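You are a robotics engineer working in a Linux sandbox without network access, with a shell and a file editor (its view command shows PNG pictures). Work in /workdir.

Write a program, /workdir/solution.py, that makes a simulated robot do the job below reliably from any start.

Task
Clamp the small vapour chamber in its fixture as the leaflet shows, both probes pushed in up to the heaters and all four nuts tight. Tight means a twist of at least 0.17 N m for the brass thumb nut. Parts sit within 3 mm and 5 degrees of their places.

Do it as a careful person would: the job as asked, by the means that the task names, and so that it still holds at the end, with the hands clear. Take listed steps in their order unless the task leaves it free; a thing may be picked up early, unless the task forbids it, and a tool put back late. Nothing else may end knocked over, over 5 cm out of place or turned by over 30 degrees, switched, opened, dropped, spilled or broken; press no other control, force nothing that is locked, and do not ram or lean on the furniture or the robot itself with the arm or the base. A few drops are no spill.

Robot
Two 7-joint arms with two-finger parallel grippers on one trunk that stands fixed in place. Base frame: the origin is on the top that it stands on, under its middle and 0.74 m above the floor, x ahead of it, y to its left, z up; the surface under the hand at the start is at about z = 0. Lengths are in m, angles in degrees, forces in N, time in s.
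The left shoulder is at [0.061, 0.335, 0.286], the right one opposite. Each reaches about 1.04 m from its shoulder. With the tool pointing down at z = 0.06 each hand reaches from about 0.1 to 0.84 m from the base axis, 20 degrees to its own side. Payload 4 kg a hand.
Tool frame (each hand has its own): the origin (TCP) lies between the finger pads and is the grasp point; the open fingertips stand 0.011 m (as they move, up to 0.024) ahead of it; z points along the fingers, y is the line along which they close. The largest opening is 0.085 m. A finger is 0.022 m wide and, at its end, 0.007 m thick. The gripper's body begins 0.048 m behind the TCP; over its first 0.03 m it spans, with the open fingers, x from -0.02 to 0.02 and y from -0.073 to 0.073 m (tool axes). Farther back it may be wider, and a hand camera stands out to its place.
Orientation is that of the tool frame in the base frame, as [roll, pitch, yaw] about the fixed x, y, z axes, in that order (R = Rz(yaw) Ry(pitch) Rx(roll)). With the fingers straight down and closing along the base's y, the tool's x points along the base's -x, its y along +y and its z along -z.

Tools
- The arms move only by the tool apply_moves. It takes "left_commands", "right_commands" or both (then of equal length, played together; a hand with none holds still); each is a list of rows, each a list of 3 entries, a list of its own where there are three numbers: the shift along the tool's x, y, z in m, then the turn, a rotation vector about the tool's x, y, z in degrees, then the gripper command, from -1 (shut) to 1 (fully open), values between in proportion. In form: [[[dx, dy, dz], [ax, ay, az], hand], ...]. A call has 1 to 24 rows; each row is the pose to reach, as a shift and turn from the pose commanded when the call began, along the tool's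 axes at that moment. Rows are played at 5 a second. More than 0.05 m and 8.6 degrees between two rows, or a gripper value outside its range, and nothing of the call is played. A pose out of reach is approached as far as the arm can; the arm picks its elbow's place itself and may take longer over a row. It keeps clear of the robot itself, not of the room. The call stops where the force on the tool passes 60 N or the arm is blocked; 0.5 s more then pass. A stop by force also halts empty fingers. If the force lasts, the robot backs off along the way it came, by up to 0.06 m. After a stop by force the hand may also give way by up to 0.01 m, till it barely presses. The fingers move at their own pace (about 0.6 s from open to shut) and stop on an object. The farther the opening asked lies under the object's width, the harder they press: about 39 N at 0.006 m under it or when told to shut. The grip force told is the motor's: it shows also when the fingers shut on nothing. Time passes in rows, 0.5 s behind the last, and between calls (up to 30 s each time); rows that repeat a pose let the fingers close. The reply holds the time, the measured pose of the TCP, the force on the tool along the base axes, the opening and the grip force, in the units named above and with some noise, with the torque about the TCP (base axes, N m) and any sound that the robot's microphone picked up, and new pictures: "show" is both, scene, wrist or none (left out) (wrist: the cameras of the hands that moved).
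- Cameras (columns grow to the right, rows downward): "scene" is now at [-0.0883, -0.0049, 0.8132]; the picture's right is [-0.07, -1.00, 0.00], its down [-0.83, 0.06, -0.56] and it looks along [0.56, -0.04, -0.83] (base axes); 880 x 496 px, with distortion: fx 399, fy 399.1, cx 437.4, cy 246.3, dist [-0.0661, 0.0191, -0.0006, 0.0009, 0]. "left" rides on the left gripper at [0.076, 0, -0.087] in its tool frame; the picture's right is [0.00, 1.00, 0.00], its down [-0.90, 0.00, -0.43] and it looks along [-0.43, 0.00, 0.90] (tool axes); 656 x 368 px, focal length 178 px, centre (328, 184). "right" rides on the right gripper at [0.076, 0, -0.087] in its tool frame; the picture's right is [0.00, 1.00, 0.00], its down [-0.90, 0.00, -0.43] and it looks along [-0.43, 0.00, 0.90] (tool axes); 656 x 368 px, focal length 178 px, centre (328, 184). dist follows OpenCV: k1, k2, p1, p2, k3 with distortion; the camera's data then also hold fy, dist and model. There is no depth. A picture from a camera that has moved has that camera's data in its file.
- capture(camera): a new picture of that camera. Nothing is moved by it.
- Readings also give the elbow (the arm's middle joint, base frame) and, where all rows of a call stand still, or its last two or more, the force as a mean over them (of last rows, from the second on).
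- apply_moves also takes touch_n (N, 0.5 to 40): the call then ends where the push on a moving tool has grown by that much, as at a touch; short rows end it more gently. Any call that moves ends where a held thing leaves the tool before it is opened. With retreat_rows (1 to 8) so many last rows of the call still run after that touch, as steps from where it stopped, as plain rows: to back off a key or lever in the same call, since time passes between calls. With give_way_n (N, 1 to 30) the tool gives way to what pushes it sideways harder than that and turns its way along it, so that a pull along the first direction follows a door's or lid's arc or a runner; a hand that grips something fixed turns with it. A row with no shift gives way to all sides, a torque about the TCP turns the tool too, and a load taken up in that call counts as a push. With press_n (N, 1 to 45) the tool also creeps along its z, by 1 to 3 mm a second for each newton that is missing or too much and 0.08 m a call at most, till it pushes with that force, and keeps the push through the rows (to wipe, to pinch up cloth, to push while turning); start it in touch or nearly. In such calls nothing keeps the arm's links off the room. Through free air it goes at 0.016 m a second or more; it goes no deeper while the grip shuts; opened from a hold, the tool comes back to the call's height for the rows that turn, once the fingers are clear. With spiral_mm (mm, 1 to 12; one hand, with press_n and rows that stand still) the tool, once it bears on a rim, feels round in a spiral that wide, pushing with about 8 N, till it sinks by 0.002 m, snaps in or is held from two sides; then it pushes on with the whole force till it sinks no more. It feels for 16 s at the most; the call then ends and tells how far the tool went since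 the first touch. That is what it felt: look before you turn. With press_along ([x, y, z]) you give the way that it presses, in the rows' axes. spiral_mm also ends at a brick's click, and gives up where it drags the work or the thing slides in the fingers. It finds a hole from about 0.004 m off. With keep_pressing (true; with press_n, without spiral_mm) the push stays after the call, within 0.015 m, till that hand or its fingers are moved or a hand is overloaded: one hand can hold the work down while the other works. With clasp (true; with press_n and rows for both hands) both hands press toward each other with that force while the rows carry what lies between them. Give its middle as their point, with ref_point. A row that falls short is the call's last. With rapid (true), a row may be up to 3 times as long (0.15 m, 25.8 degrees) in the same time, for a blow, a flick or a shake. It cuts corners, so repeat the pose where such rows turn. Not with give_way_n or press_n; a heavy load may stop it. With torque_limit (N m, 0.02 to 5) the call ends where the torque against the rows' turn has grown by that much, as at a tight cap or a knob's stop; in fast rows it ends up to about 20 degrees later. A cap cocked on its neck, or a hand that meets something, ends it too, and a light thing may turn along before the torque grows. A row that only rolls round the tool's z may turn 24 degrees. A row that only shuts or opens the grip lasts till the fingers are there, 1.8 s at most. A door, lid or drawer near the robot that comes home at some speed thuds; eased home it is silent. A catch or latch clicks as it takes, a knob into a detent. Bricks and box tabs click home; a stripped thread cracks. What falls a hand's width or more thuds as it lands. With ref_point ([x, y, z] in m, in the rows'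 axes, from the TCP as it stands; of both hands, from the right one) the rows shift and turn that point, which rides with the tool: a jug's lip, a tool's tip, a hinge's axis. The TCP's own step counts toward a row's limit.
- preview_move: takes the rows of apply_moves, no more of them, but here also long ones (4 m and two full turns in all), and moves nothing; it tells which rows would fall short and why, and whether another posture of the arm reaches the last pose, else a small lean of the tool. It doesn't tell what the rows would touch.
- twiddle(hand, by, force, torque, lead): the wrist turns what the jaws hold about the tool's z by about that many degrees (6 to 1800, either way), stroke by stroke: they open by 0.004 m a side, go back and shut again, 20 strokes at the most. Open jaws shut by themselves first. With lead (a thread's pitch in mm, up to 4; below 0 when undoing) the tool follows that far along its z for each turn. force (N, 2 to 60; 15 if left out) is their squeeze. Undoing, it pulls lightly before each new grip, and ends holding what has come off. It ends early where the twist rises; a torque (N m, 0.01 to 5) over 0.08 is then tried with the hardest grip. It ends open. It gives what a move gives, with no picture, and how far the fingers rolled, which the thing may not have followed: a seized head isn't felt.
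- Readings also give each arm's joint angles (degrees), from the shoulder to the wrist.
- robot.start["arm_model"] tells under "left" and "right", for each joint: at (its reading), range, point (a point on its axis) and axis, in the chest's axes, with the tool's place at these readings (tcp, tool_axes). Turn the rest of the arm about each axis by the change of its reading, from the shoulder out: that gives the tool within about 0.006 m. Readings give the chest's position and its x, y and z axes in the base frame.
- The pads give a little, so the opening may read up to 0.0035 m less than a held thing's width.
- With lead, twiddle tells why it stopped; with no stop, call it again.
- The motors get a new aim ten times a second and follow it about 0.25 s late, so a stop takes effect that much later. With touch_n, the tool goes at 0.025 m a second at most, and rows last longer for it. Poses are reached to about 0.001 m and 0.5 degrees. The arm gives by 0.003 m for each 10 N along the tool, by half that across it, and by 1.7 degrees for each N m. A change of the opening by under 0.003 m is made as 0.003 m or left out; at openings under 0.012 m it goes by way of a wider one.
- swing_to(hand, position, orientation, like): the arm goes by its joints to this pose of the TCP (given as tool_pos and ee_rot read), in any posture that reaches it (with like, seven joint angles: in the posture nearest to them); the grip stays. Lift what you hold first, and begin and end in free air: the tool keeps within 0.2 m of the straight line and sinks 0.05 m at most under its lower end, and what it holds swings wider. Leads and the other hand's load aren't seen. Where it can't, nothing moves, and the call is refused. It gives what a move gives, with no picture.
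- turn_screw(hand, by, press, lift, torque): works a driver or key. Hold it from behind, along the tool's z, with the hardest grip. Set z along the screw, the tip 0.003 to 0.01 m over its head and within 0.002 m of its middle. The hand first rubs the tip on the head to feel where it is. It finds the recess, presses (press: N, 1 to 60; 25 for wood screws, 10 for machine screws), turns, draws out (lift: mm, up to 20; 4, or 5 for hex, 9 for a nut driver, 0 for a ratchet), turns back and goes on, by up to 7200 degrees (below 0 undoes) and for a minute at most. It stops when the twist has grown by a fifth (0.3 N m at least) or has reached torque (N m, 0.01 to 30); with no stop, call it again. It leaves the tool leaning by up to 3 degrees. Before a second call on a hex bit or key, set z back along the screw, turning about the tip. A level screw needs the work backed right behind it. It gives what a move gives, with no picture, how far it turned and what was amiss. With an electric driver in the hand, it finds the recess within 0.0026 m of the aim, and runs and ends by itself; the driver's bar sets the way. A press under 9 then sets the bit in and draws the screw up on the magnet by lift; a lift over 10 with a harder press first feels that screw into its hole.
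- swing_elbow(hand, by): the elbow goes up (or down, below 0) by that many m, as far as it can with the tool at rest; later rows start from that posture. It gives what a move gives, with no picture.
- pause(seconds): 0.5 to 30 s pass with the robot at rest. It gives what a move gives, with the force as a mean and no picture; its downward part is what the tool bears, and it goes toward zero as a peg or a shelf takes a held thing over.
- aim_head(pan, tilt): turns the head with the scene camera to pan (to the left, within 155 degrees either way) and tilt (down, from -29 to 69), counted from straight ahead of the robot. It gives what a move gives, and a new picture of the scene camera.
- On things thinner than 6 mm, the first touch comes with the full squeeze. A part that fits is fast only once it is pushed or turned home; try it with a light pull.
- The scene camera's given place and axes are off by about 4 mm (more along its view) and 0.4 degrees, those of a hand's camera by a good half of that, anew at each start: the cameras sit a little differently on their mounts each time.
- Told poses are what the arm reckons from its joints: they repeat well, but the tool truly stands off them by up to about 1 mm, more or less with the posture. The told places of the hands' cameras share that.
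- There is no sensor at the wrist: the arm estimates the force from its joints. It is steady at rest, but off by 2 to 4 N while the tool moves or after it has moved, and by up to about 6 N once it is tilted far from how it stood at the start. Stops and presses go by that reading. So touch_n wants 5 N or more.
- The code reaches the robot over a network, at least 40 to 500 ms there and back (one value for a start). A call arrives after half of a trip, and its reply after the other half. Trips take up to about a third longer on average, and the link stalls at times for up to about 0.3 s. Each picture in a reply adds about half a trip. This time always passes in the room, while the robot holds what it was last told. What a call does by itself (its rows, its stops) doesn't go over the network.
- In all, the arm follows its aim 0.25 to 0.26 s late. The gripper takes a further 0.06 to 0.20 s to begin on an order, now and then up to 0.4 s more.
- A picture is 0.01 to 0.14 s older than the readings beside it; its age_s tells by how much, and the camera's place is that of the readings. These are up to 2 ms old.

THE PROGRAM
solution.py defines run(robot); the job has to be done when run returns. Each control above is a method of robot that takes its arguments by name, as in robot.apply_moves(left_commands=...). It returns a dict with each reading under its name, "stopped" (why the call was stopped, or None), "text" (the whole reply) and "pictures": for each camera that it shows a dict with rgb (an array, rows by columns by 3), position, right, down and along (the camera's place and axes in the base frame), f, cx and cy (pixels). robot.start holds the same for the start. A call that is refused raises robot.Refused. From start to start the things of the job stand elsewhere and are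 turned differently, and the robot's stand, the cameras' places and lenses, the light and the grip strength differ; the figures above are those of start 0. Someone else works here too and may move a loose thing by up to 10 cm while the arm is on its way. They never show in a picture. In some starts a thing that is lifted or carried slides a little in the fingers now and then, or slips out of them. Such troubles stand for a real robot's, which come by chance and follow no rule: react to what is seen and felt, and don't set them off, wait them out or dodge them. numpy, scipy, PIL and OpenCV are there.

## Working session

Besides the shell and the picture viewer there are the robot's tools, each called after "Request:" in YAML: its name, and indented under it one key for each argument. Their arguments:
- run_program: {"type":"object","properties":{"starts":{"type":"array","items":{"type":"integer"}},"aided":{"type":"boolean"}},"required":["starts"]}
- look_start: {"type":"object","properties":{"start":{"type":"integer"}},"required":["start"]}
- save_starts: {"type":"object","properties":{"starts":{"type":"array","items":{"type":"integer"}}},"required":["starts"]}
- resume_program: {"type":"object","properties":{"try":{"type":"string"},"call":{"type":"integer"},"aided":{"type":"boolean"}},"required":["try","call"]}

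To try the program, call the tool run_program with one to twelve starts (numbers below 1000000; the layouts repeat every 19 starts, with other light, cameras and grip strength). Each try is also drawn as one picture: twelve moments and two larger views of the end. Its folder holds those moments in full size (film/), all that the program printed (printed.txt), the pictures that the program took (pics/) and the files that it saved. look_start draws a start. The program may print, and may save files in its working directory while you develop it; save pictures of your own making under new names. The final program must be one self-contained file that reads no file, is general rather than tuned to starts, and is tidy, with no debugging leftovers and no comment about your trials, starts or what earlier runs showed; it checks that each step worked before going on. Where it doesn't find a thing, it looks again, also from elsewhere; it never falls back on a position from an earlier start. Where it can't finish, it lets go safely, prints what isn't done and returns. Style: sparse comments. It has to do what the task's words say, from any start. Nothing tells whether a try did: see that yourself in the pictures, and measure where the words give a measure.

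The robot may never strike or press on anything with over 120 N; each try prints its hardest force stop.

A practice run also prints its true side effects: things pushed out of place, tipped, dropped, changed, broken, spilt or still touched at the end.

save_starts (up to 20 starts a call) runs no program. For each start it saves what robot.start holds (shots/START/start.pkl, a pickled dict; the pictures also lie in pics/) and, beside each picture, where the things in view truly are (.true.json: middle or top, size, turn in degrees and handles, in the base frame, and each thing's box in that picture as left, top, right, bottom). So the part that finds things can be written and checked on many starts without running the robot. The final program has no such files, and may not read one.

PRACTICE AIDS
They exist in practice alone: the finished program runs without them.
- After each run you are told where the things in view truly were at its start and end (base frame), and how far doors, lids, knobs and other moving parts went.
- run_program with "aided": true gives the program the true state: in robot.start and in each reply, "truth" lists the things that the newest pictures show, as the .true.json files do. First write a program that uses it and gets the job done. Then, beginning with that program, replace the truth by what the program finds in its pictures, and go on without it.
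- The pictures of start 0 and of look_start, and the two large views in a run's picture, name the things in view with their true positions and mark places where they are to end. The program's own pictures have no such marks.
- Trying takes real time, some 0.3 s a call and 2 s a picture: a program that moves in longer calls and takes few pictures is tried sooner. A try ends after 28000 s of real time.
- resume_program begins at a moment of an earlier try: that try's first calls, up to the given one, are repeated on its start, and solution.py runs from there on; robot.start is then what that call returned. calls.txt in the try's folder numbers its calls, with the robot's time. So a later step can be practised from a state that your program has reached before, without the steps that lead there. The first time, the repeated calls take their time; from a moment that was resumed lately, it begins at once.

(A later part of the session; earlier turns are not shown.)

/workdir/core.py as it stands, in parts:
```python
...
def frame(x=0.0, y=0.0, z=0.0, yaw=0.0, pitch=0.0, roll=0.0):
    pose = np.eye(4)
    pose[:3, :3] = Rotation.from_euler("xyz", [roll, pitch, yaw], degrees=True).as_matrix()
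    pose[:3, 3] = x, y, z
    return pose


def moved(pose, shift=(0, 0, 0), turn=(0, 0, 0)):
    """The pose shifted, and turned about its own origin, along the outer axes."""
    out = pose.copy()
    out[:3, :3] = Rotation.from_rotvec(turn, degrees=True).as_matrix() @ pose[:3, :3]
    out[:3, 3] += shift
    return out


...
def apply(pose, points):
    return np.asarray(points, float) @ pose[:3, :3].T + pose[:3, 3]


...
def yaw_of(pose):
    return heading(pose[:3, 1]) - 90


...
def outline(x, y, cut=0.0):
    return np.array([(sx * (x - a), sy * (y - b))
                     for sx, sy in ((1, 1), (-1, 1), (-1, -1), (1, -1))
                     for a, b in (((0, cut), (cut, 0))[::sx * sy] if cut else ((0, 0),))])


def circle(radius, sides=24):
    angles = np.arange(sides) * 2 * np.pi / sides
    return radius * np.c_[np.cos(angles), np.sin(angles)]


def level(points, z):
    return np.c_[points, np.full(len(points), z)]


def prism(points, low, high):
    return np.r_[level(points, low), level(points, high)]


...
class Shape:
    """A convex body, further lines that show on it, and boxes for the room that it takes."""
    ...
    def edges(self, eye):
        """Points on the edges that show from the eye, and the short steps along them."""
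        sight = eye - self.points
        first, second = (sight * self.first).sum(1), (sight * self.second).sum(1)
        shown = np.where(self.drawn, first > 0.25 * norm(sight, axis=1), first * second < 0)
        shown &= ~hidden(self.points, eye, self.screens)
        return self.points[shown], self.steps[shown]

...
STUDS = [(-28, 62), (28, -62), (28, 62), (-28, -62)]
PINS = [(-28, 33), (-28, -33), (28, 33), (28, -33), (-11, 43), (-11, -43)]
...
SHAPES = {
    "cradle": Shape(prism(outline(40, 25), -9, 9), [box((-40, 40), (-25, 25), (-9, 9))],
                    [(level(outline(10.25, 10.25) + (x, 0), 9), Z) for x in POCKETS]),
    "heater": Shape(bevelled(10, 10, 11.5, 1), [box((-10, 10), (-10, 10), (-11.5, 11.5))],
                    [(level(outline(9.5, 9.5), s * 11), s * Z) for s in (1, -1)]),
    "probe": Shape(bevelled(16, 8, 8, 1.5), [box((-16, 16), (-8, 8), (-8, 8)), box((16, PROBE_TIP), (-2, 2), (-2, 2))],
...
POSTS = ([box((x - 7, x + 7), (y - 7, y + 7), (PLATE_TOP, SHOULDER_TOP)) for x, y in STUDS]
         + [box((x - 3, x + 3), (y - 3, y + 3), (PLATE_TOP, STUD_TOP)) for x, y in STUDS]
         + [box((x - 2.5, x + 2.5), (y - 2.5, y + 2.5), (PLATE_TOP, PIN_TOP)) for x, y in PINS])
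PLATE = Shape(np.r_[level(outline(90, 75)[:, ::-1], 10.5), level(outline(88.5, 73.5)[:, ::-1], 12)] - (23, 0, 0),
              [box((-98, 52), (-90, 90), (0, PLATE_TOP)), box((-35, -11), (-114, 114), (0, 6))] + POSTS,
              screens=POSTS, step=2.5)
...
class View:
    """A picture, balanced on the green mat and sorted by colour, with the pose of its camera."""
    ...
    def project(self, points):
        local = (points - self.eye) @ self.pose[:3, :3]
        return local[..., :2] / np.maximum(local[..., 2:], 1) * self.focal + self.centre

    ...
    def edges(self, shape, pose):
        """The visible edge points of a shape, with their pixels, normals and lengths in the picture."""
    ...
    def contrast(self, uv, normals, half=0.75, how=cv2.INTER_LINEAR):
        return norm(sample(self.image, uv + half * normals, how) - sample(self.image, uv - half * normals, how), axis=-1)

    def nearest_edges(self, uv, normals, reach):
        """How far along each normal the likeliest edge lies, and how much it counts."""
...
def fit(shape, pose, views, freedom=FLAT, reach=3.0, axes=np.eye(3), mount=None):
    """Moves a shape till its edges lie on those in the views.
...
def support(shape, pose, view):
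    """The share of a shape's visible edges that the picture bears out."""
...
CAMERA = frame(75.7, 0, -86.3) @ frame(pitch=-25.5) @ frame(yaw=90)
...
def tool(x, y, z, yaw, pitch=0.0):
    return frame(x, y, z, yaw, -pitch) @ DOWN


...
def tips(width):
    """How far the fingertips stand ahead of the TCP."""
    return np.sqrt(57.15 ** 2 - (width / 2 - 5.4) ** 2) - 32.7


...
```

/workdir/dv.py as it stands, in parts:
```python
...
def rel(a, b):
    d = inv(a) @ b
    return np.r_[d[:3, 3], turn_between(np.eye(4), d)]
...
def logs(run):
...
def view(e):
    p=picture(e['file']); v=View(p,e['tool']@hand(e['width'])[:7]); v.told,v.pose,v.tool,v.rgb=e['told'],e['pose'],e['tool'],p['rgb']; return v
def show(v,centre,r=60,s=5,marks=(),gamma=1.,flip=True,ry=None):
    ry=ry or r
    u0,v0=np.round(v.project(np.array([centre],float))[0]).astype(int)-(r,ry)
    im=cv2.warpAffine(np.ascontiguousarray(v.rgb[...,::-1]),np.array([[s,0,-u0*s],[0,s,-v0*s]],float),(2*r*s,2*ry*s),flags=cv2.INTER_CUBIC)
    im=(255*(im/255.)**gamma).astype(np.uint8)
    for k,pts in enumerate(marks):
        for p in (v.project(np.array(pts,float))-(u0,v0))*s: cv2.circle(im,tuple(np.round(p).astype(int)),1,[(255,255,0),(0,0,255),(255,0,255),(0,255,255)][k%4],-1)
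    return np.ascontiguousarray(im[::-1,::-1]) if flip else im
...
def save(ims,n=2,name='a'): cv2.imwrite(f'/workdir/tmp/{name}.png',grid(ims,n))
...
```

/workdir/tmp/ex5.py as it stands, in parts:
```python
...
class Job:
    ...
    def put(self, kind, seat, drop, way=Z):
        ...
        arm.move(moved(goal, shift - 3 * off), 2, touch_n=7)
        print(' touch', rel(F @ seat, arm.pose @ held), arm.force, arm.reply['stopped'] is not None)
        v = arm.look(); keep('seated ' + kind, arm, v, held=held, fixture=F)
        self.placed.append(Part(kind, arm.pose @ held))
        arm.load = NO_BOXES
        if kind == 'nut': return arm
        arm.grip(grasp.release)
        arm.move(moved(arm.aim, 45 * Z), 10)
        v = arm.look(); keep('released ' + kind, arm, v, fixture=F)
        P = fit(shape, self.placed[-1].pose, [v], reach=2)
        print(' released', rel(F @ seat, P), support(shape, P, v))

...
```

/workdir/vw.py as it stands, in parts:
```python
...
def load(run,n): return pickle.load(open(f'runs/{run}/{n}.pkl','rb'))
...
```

View /workdir/tmp/a.png

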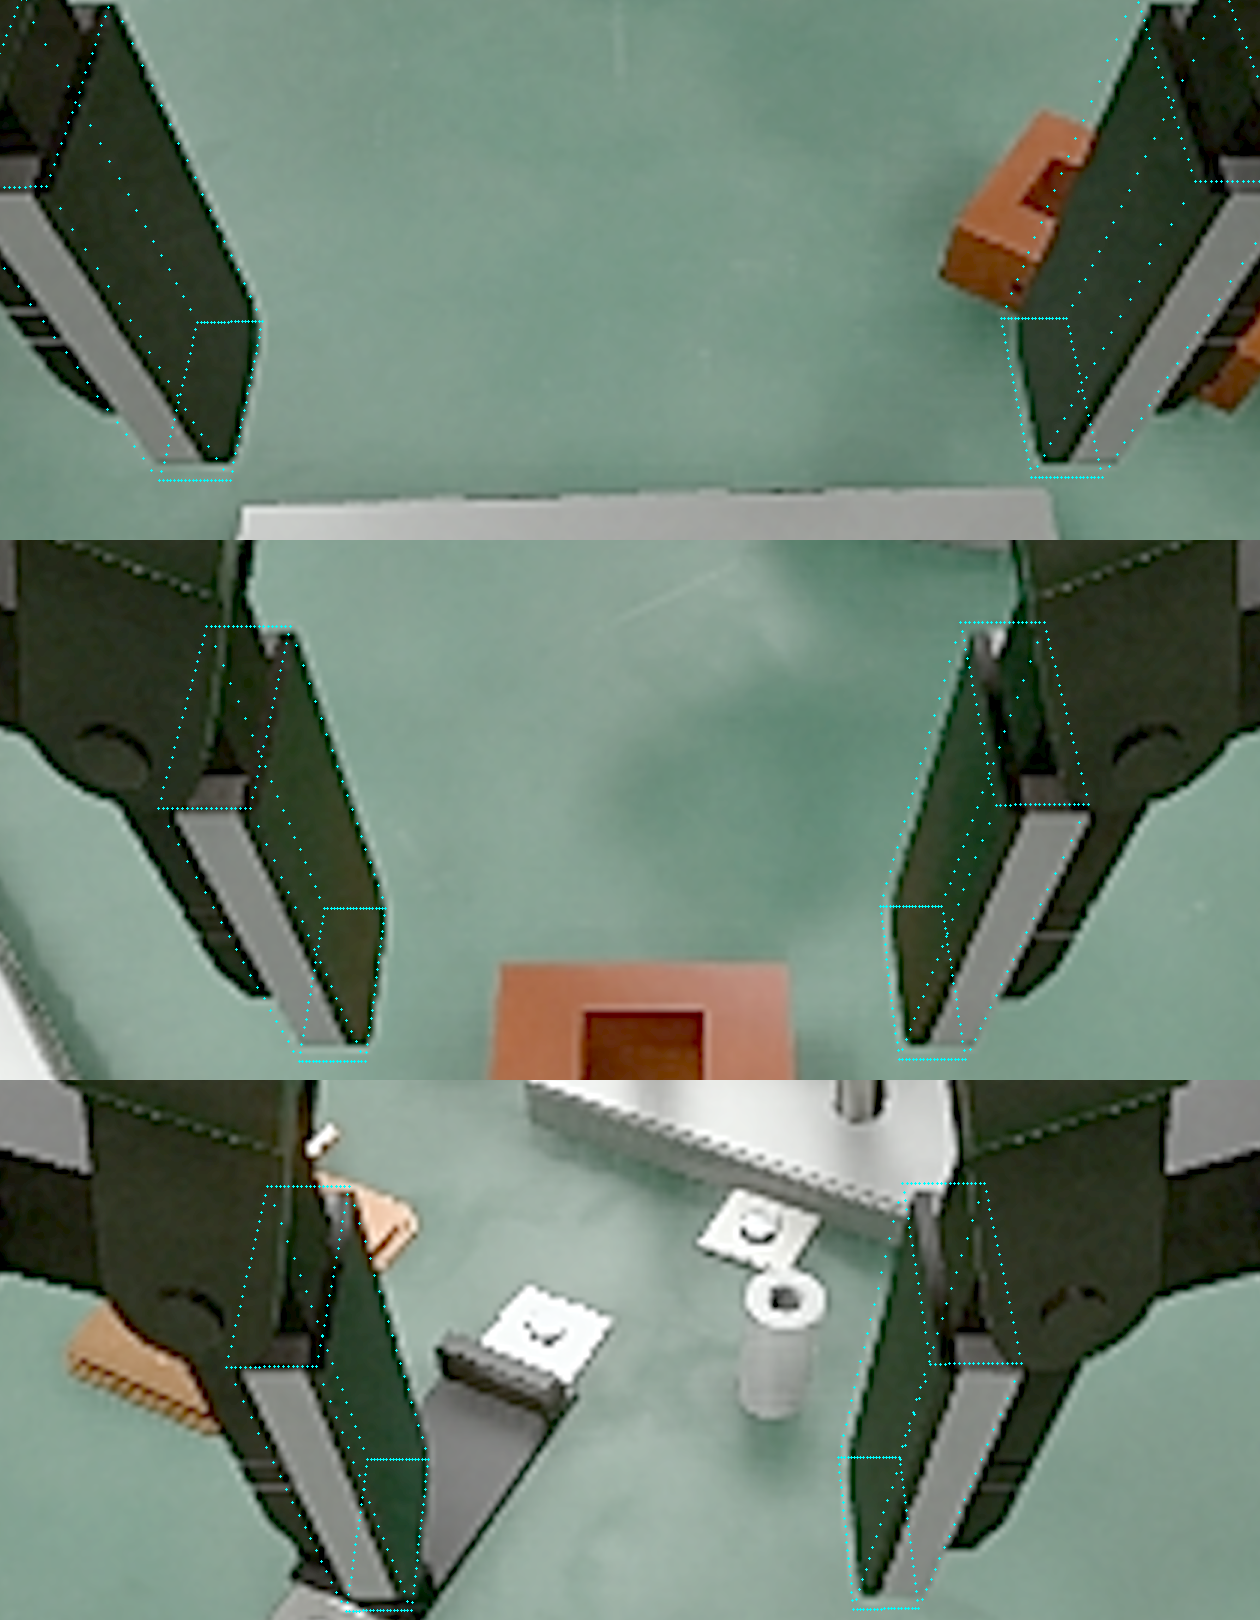

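```bash
cd /workdir && cat > tmp/fing.py <<'EOF'
import sys; sys.path.insert(0,'/workdir')
from dv import *
from scipy.optimize import least_squares
def lines(q,w=85.2):
    dy,zt,xn,xf,yg,zg=q; h=w/2+dy; t=tips(w)+zt; out=[]
    for s in (1,-1):
        out+=[((xf,s*h,t-33),(xf,s*h,t-3)),((xf+3,s*h,t),(xn-2,s*h,t)),((xn,s*(h+yg),t-33),(xn,s*(h+yg),t-3)),((xn,s*(h+.7),t),(xn,s*(h+6),t)),((xn,s*(h+2.2),t-zg),(xn,s*(h+6),t-zg))]
    return np.array(out)
def pts(q):
    L=lines(q); return np.concatenate([np.linspace(a,b,n) for (a,b),n in zip(L,[20,10,20,5,4]*2)]),np.concatenate([np.tile((b-a)/norm(b-a),(n,1)) for (a,b),n in zip(L,[20,10,20,5,4]*2)])
q=np.array([0,-1.5,11,-11,1.3,37.5])
V=[]
for i in range(57):
    d=pickle.load(open(f'shots/{i}/start.pkl','rb'))
    for s in 'left','right':
        v=View(d['pictures'][s]); v.pose=CAMERA; v.image=v.image.astype(np.float32); v.colours=None; v.value=None; V.append(v)
M=np.zeros((len(V),3))
for it,reach in enumerate((0,2,1.5,1.2,1.2)):
    P,D=pts(q); obs=[]
    for k,v in enumerate(V):
        if it==0:
            g=np.array(list(itertools.product(np.arange(-4,4.1,.5),np.arange(-4,4.1,.5),np.arange(-5,5.1,1)))); g=g@CAMERA[:3,:3].T
            uv=v.project(P); al=v.project(P+D)-uv; n=al[:,::-1]*(1,-1)/norm(al,axis=1)[:,None]
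            c=v.contrast(v.project(P+g[:,None]),n,1.0); M[k]=g[(c/(c+40)).mean(1).argmax()]; continue
        uv=v.project(P+M[k]); al=v.project(P+M[k]+D)-uv; n=al[:,::-1]*(1,-1)/norm(al,axis=1)[:,None]
        e,w=v.nearest_edges(uv,n,reach); obs.append((uv+n*e[:,None],n,w))
    if it==0: continue
    def res(q,k,m): 
        o,n,w=obs[k]; return ((V[k].project(pts(q)[0]+m)-o)*n).sum(1)*w
    for rep in range(2):
        for k in range(len(V)): M[k]=least_squares(lambda m:res(q,k,m),M[k],loss='cauchy',f_scale=.3).x
        mean=M.mean(0); M[:,[0,2]]-=mean[[0,2]]; q[1]+=mean[2]; q[2:4]+=mean[0]
        def allres(q):
            P=pts(q)[0]; return np.concatenate([((V[k].project(P+M[k])-o)*n).sum(1)*w for k,(o,n,w) in enumerate(obs)])
        q=least_squares(allres,q,loss='cauchy',f_scale=.3).x
    r=allres(q).reshape(len(V),-1)
    print(q,M.mean(0),M.std(0),np.median(abs(r)),[round(float(np.median(abs(a))),2) for a in np.split(r[:,:59],[20,30,50,55],1)])
print(M[12:14])
EOF
python tmp/fing.py
```

```text
[ -0.18   0.18  10.87 -10.4    1.6   36.73] [ 0.   -0.12  0.  ] [1.65 1.32 2.32] 0.12309909858608564 [0.13, 0.17, 0.1, 0.22, 0.12]
[-0.41 -0.28 10.62 -9.94  2.   35.96] [ 0.   -0.12  0.  ] [1.65 1.32 2.4 ] 0.12386545950594494 [0.14, 0.17, 0.1, 0.2, 0.12]
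[-0.88 -1.35 10.15 -8.98  2.8  34.4 ] [ 0.   -0.12  0.  ] [1.66 1.31 2.43] 0.12256049957015319 [0.13, 0.16, 0.1, 0.18, 0.13]
[-0.93 -1.42 10.06 -8.89  2.9  34.24] [-0.   -0.12 -0.  ] [1.66 1.31 2.43] 0.12588383443592613 [0.13, 0.15, 0.1, 0.18, 0.18]
[[-1.58  3.21  0.55]
 [ 1.36  1.44 -4.15]]
```

```bash
cd /workdir && sed -i 's/dy,zt,xn,xf,yg,zg=q; h=w\/2+dy;/dy,zt,xn,xf,yg,zg=q; h=w\/2;/' tmp/fing.py && python tmp/fing.py
```

```text
[  0.     0.6   10.62 -10.77   1.59  36.92] [ 0.   -0.12  0.  ] [1.66 1.32 2.33] 0.12308003957915707 [0.13, 0.17, 0.1, 0.21, 0.12]
[  0.     0.65  10.31 -10.77   1.8   36.6 ] [-0.   -0.12  0.  ] [1.66 1.32 2.42] 0.12383284197509081 [0.13, 0.17, 0.1, 0.12, 0.12]
[  0.     0.65   9.97 -10.77   2.03  36.26] [-0.   -0.12 -0.  ] [1.67 1.33 2.44] 0.11917852903223367 [0.13, 0.16, 0.1, 0.13, 0.13]
[  0.     0.67   8.74 -10.77   2.87  35.1 ] [ 0.   -0.12  0.  ] [1.69 1.34 2.48] 0.12392815573953789 [0.13, 0.15, 0.1, 0.18, 0.13]
[[-1.61  3.28  0.58]
 [ 1.37  1.46 -4.3 ]]
```

```bash
cd /workdir; python - <<'EOF'
from dv import *
L=logs('012')
M={'left':(1.6,-3.3,-.6),'right':(-1.37,-1.46,4.3)}
ims=[]
for k,e in enumerate(L):
    if e['tag'].split()[0] not in ('plate','hover','released'): continue
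    v=view(e); v.pose=moved(v.told,v.tool[:3,:3]@M[e['side']]); F0=frame(369.5,11)
    if 'held' in e: v.screens=np.r_[v.screens,v.tool@e['held']@SHAPES[e['tag'].split()[1]].boxes]
    F=fit(PLATE,F0,[v],(3,3,3,0,0,2),2); G=fit(PLATE,F0,[v],(3,3,0,0,0,2),2)
    print(k,e['side'],e['tag'],round(yaw_of(v.tool)),rel(F0,F),round(support(PLATE,F,v),2),rel(F0,G)[[0,1,5]],round(support(PLATE,G,v),2))
    if k in (2,21): ims.append(show(v,apply(F,(-23,0,12)),130,5,[v.edges(PLATE,F)[0]],ry=85))
save(ims,1)
EOF
```

```text
0 left plate 23 [ 0.97 -0.02 -3.08  0.    0.    0.26] 0.96 [1.55 0.52 0.28] 0.69
1 left plate 83 [ 0.85  0.84 -2.54  0.    0.    0.17] 0.87 [0.2  1.   0.61] 0.54
2 left plate -227 [ 0.49  0.77 -2.67  0.    0.    0.26] 0.89 [-0.38 -0.23  0.18] 0.53
3 left plate -171 [-0.23  0.65 -2.15  0.    0.    0.13] 0.88 [ 0.26  0.16 -0.49] 0.58
4 left plate -116 [ 0.36  0.27 -2.13  0.    0.    0.08] 0.92 [-0.49 -0.28  0.03] 0.6
5 right plate -242 [-0.29  0.07 -2.79  0.    0.    0.11] 0.91 [-0.9   0.44  0.12] 0.69
6 right plate -181 [-0.96  0.15 -1.73  0.    0.   -0.04] 0.85 [-0.32 -0.23 -0.64] 0.63
7 right plate -132 [-0.38 -0.16 -1.75  0.    0.   -0.1 ] 0.85 [-0.79 -0.85 -0.49] 0.62
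8 right plate -77 [ 0.06 -0.47 -2.08  0.    0.    0.01] 0.91 [ 0.71 -0.69  0.02] 0.63
9 right plate -22 [-0.1  -0.07 -1.26  0.    0.    0.09] 0.89 [0.17 0.25 0.41] 0.69
13 right hover cradle -90 [-0.38 -0.66 -1.71  0.    0.    0.03] 0.96 [ 0.72 -0.82  0.03] 0.73
15 right released cradle -90 [-0.25 -0.22 -1.64  0.    0.    0.04] 0.94 [ 0.84 -0.33  0.06] 0.71
19 right hover heater -90 [-0.46 -0.57 -1.59  0.    0.    0.01] 0.91 [ 0.59 -0.49 -0.  ] 0.72
21 right released heater -90 [-0.35 -0.44 -1.94  0.    0.    0.03] 0.92 [ 0.73 -0.34  0.01] 0.72
```

View /workdir/tmp/a.png

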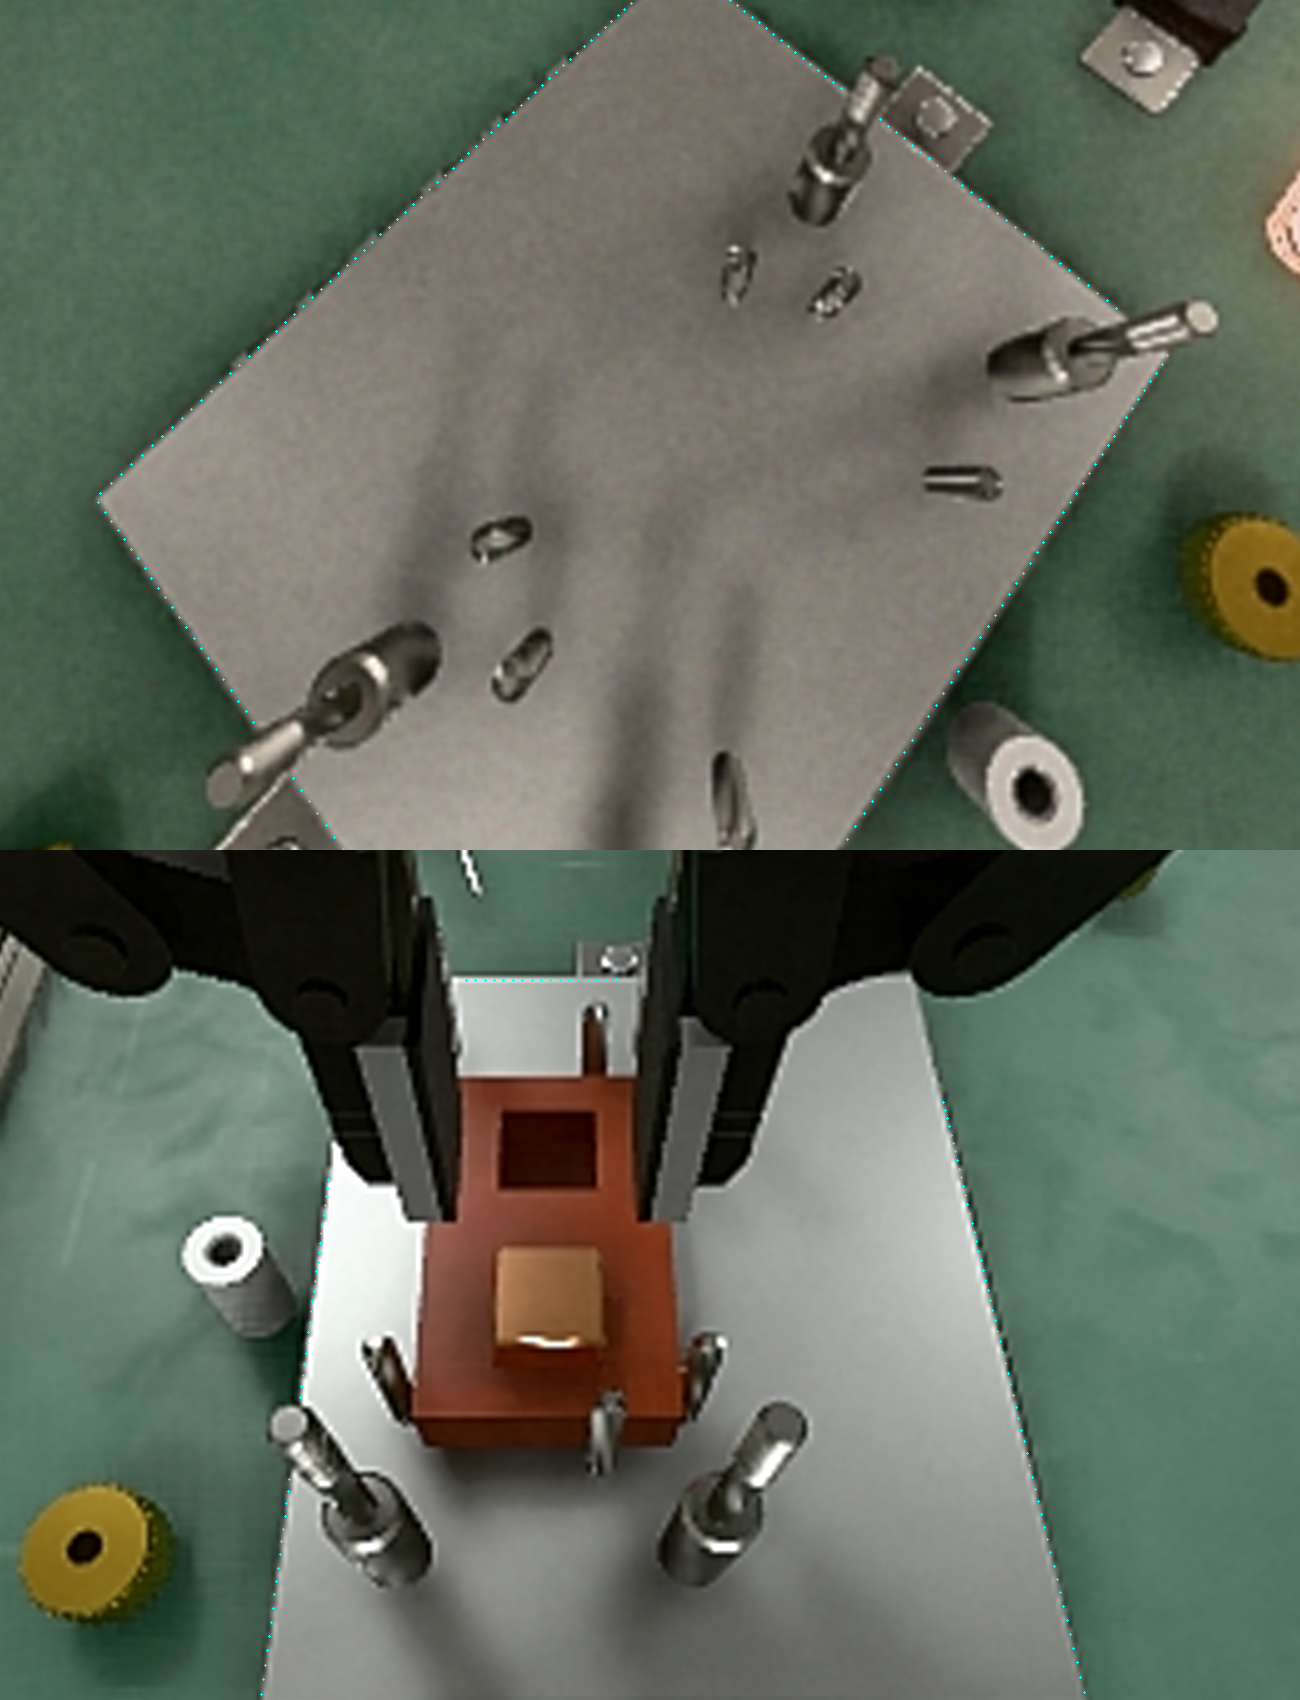

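```bash
cd /workdir && cat > tmp/pl.py <<'EOF'
import sys; sys.path.insert(0,'/workdir')
from dv import *
from scipy.optimize import least_squares
L=logs('012')
M={'left':(1.6,-3.3,-.6),'right':(-1.37,-1.46,4.3)}
V=[]
for k,e in enumerate(L):
    if e['tag'].split()[0] not in ('plate','released'): continue
    v=view(e); v.pose=moved(v.told,v.tool[:3,:3]@M[e['side']]); v.side=e['side']; V.append(v)
for z in (12,):
  for a,b in ((75,90),(74.5,89.5),(74.25,89.25),(74,89),(73.75,88.75),(73.5,88.5)):
    S=Shape(prism(outline(a,b),z-.01,z)-(23,0,0),PLATE.boxes,screens=POSTS,step=2.5)
    R=[]
    for v in V:
        F=fit(S,frame(369.5,11),[v],(3,3,3,0,0,2),2); R.append([F[2,3],support(S,F,v)])
    print(a,b,np.array(R)[:,0],np.mean(R,0)[1])
EOF
python tmp/pl.py
```

```text
75 90 [-4.55 -3.98 -4.15 -3.65 -3.61 -4.28 -3.22 -3.25 -3.57 -2.76 -3.12 -3.45] 0.8985701920428609
74.5 89.5 [-2.81 -2.71 -2.89 -2.42 -2.36 -2.5  -2.05 -2.08 -2.3  -1.53 -2.09 -2.25] 0.9081270144142413
74.25 89.25 [-1.89 -2.04 -2.29 -1.83 -1.72 -1.61 -1.44 -1.51 -1.66 -0.9  -1.58 -1.67] 0.9105500975680405
74 89 [-1.02 -1.39 -1.65 -1.21 -1.11 -0.71 -0.85 -0.95 -1.04 -0.3  -1.09 -1.08] 0.9140282538612947
73.75 88.75 [-0.12 -0.75 -1.01 -0.63 -0.49  0.17 -0.24 -0.36 -0.4   0.29 -0.6  -0.49] 0.9163977525850492
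73.5 88.5 [ 0.77 -0.1  -0.41 -0.    0.16  1.06  0.35  0.23  0.22  0.89 -0.11  0.08] 0.9178791516240666
```

```bash
cd /workdir && cat > tmp/pl2.py <<'EOF'
import sys; sys.path.insert(0,'/workdir')
from dv import *
L=logs('012')
M={'left':(1.6,-3.3,-.6),'right':(-1.37,-1.46,4.3)}
S=Shape(prism(outline(73.65,88.65),11.99,12)-(23,0,0),PLATE.boxes,screens=POSTS,step=2.5)
ims=[]
for k in (7,9,15):
    e=L[k]
    v=view(e); v.pose=moved(v.told,v.tool[:3,:3]@M[e['side']])
    F=fit(S,frame(369.5,11),[v],(3,3,1,0,0,2),2)
    P=np.concatenate([level(circle(r,16)+s,z) for s in STUDS for r,z in ((3,89),(7,45),(7,12))])
    Q=np.concatenate([level(circle(r,8)+s,z) for s in PINS for r,z in ((2.5,44),(0,47),(2.5,12))])
    ims.append(show(v,apply(F,(0,0,60)),100,6,[apply(F,P),apply(F,Q)],ry=48 if k!=7 else 60))
save(ims,1)
EOF
python tmp/pl2.py
```

```text
(no output)
```

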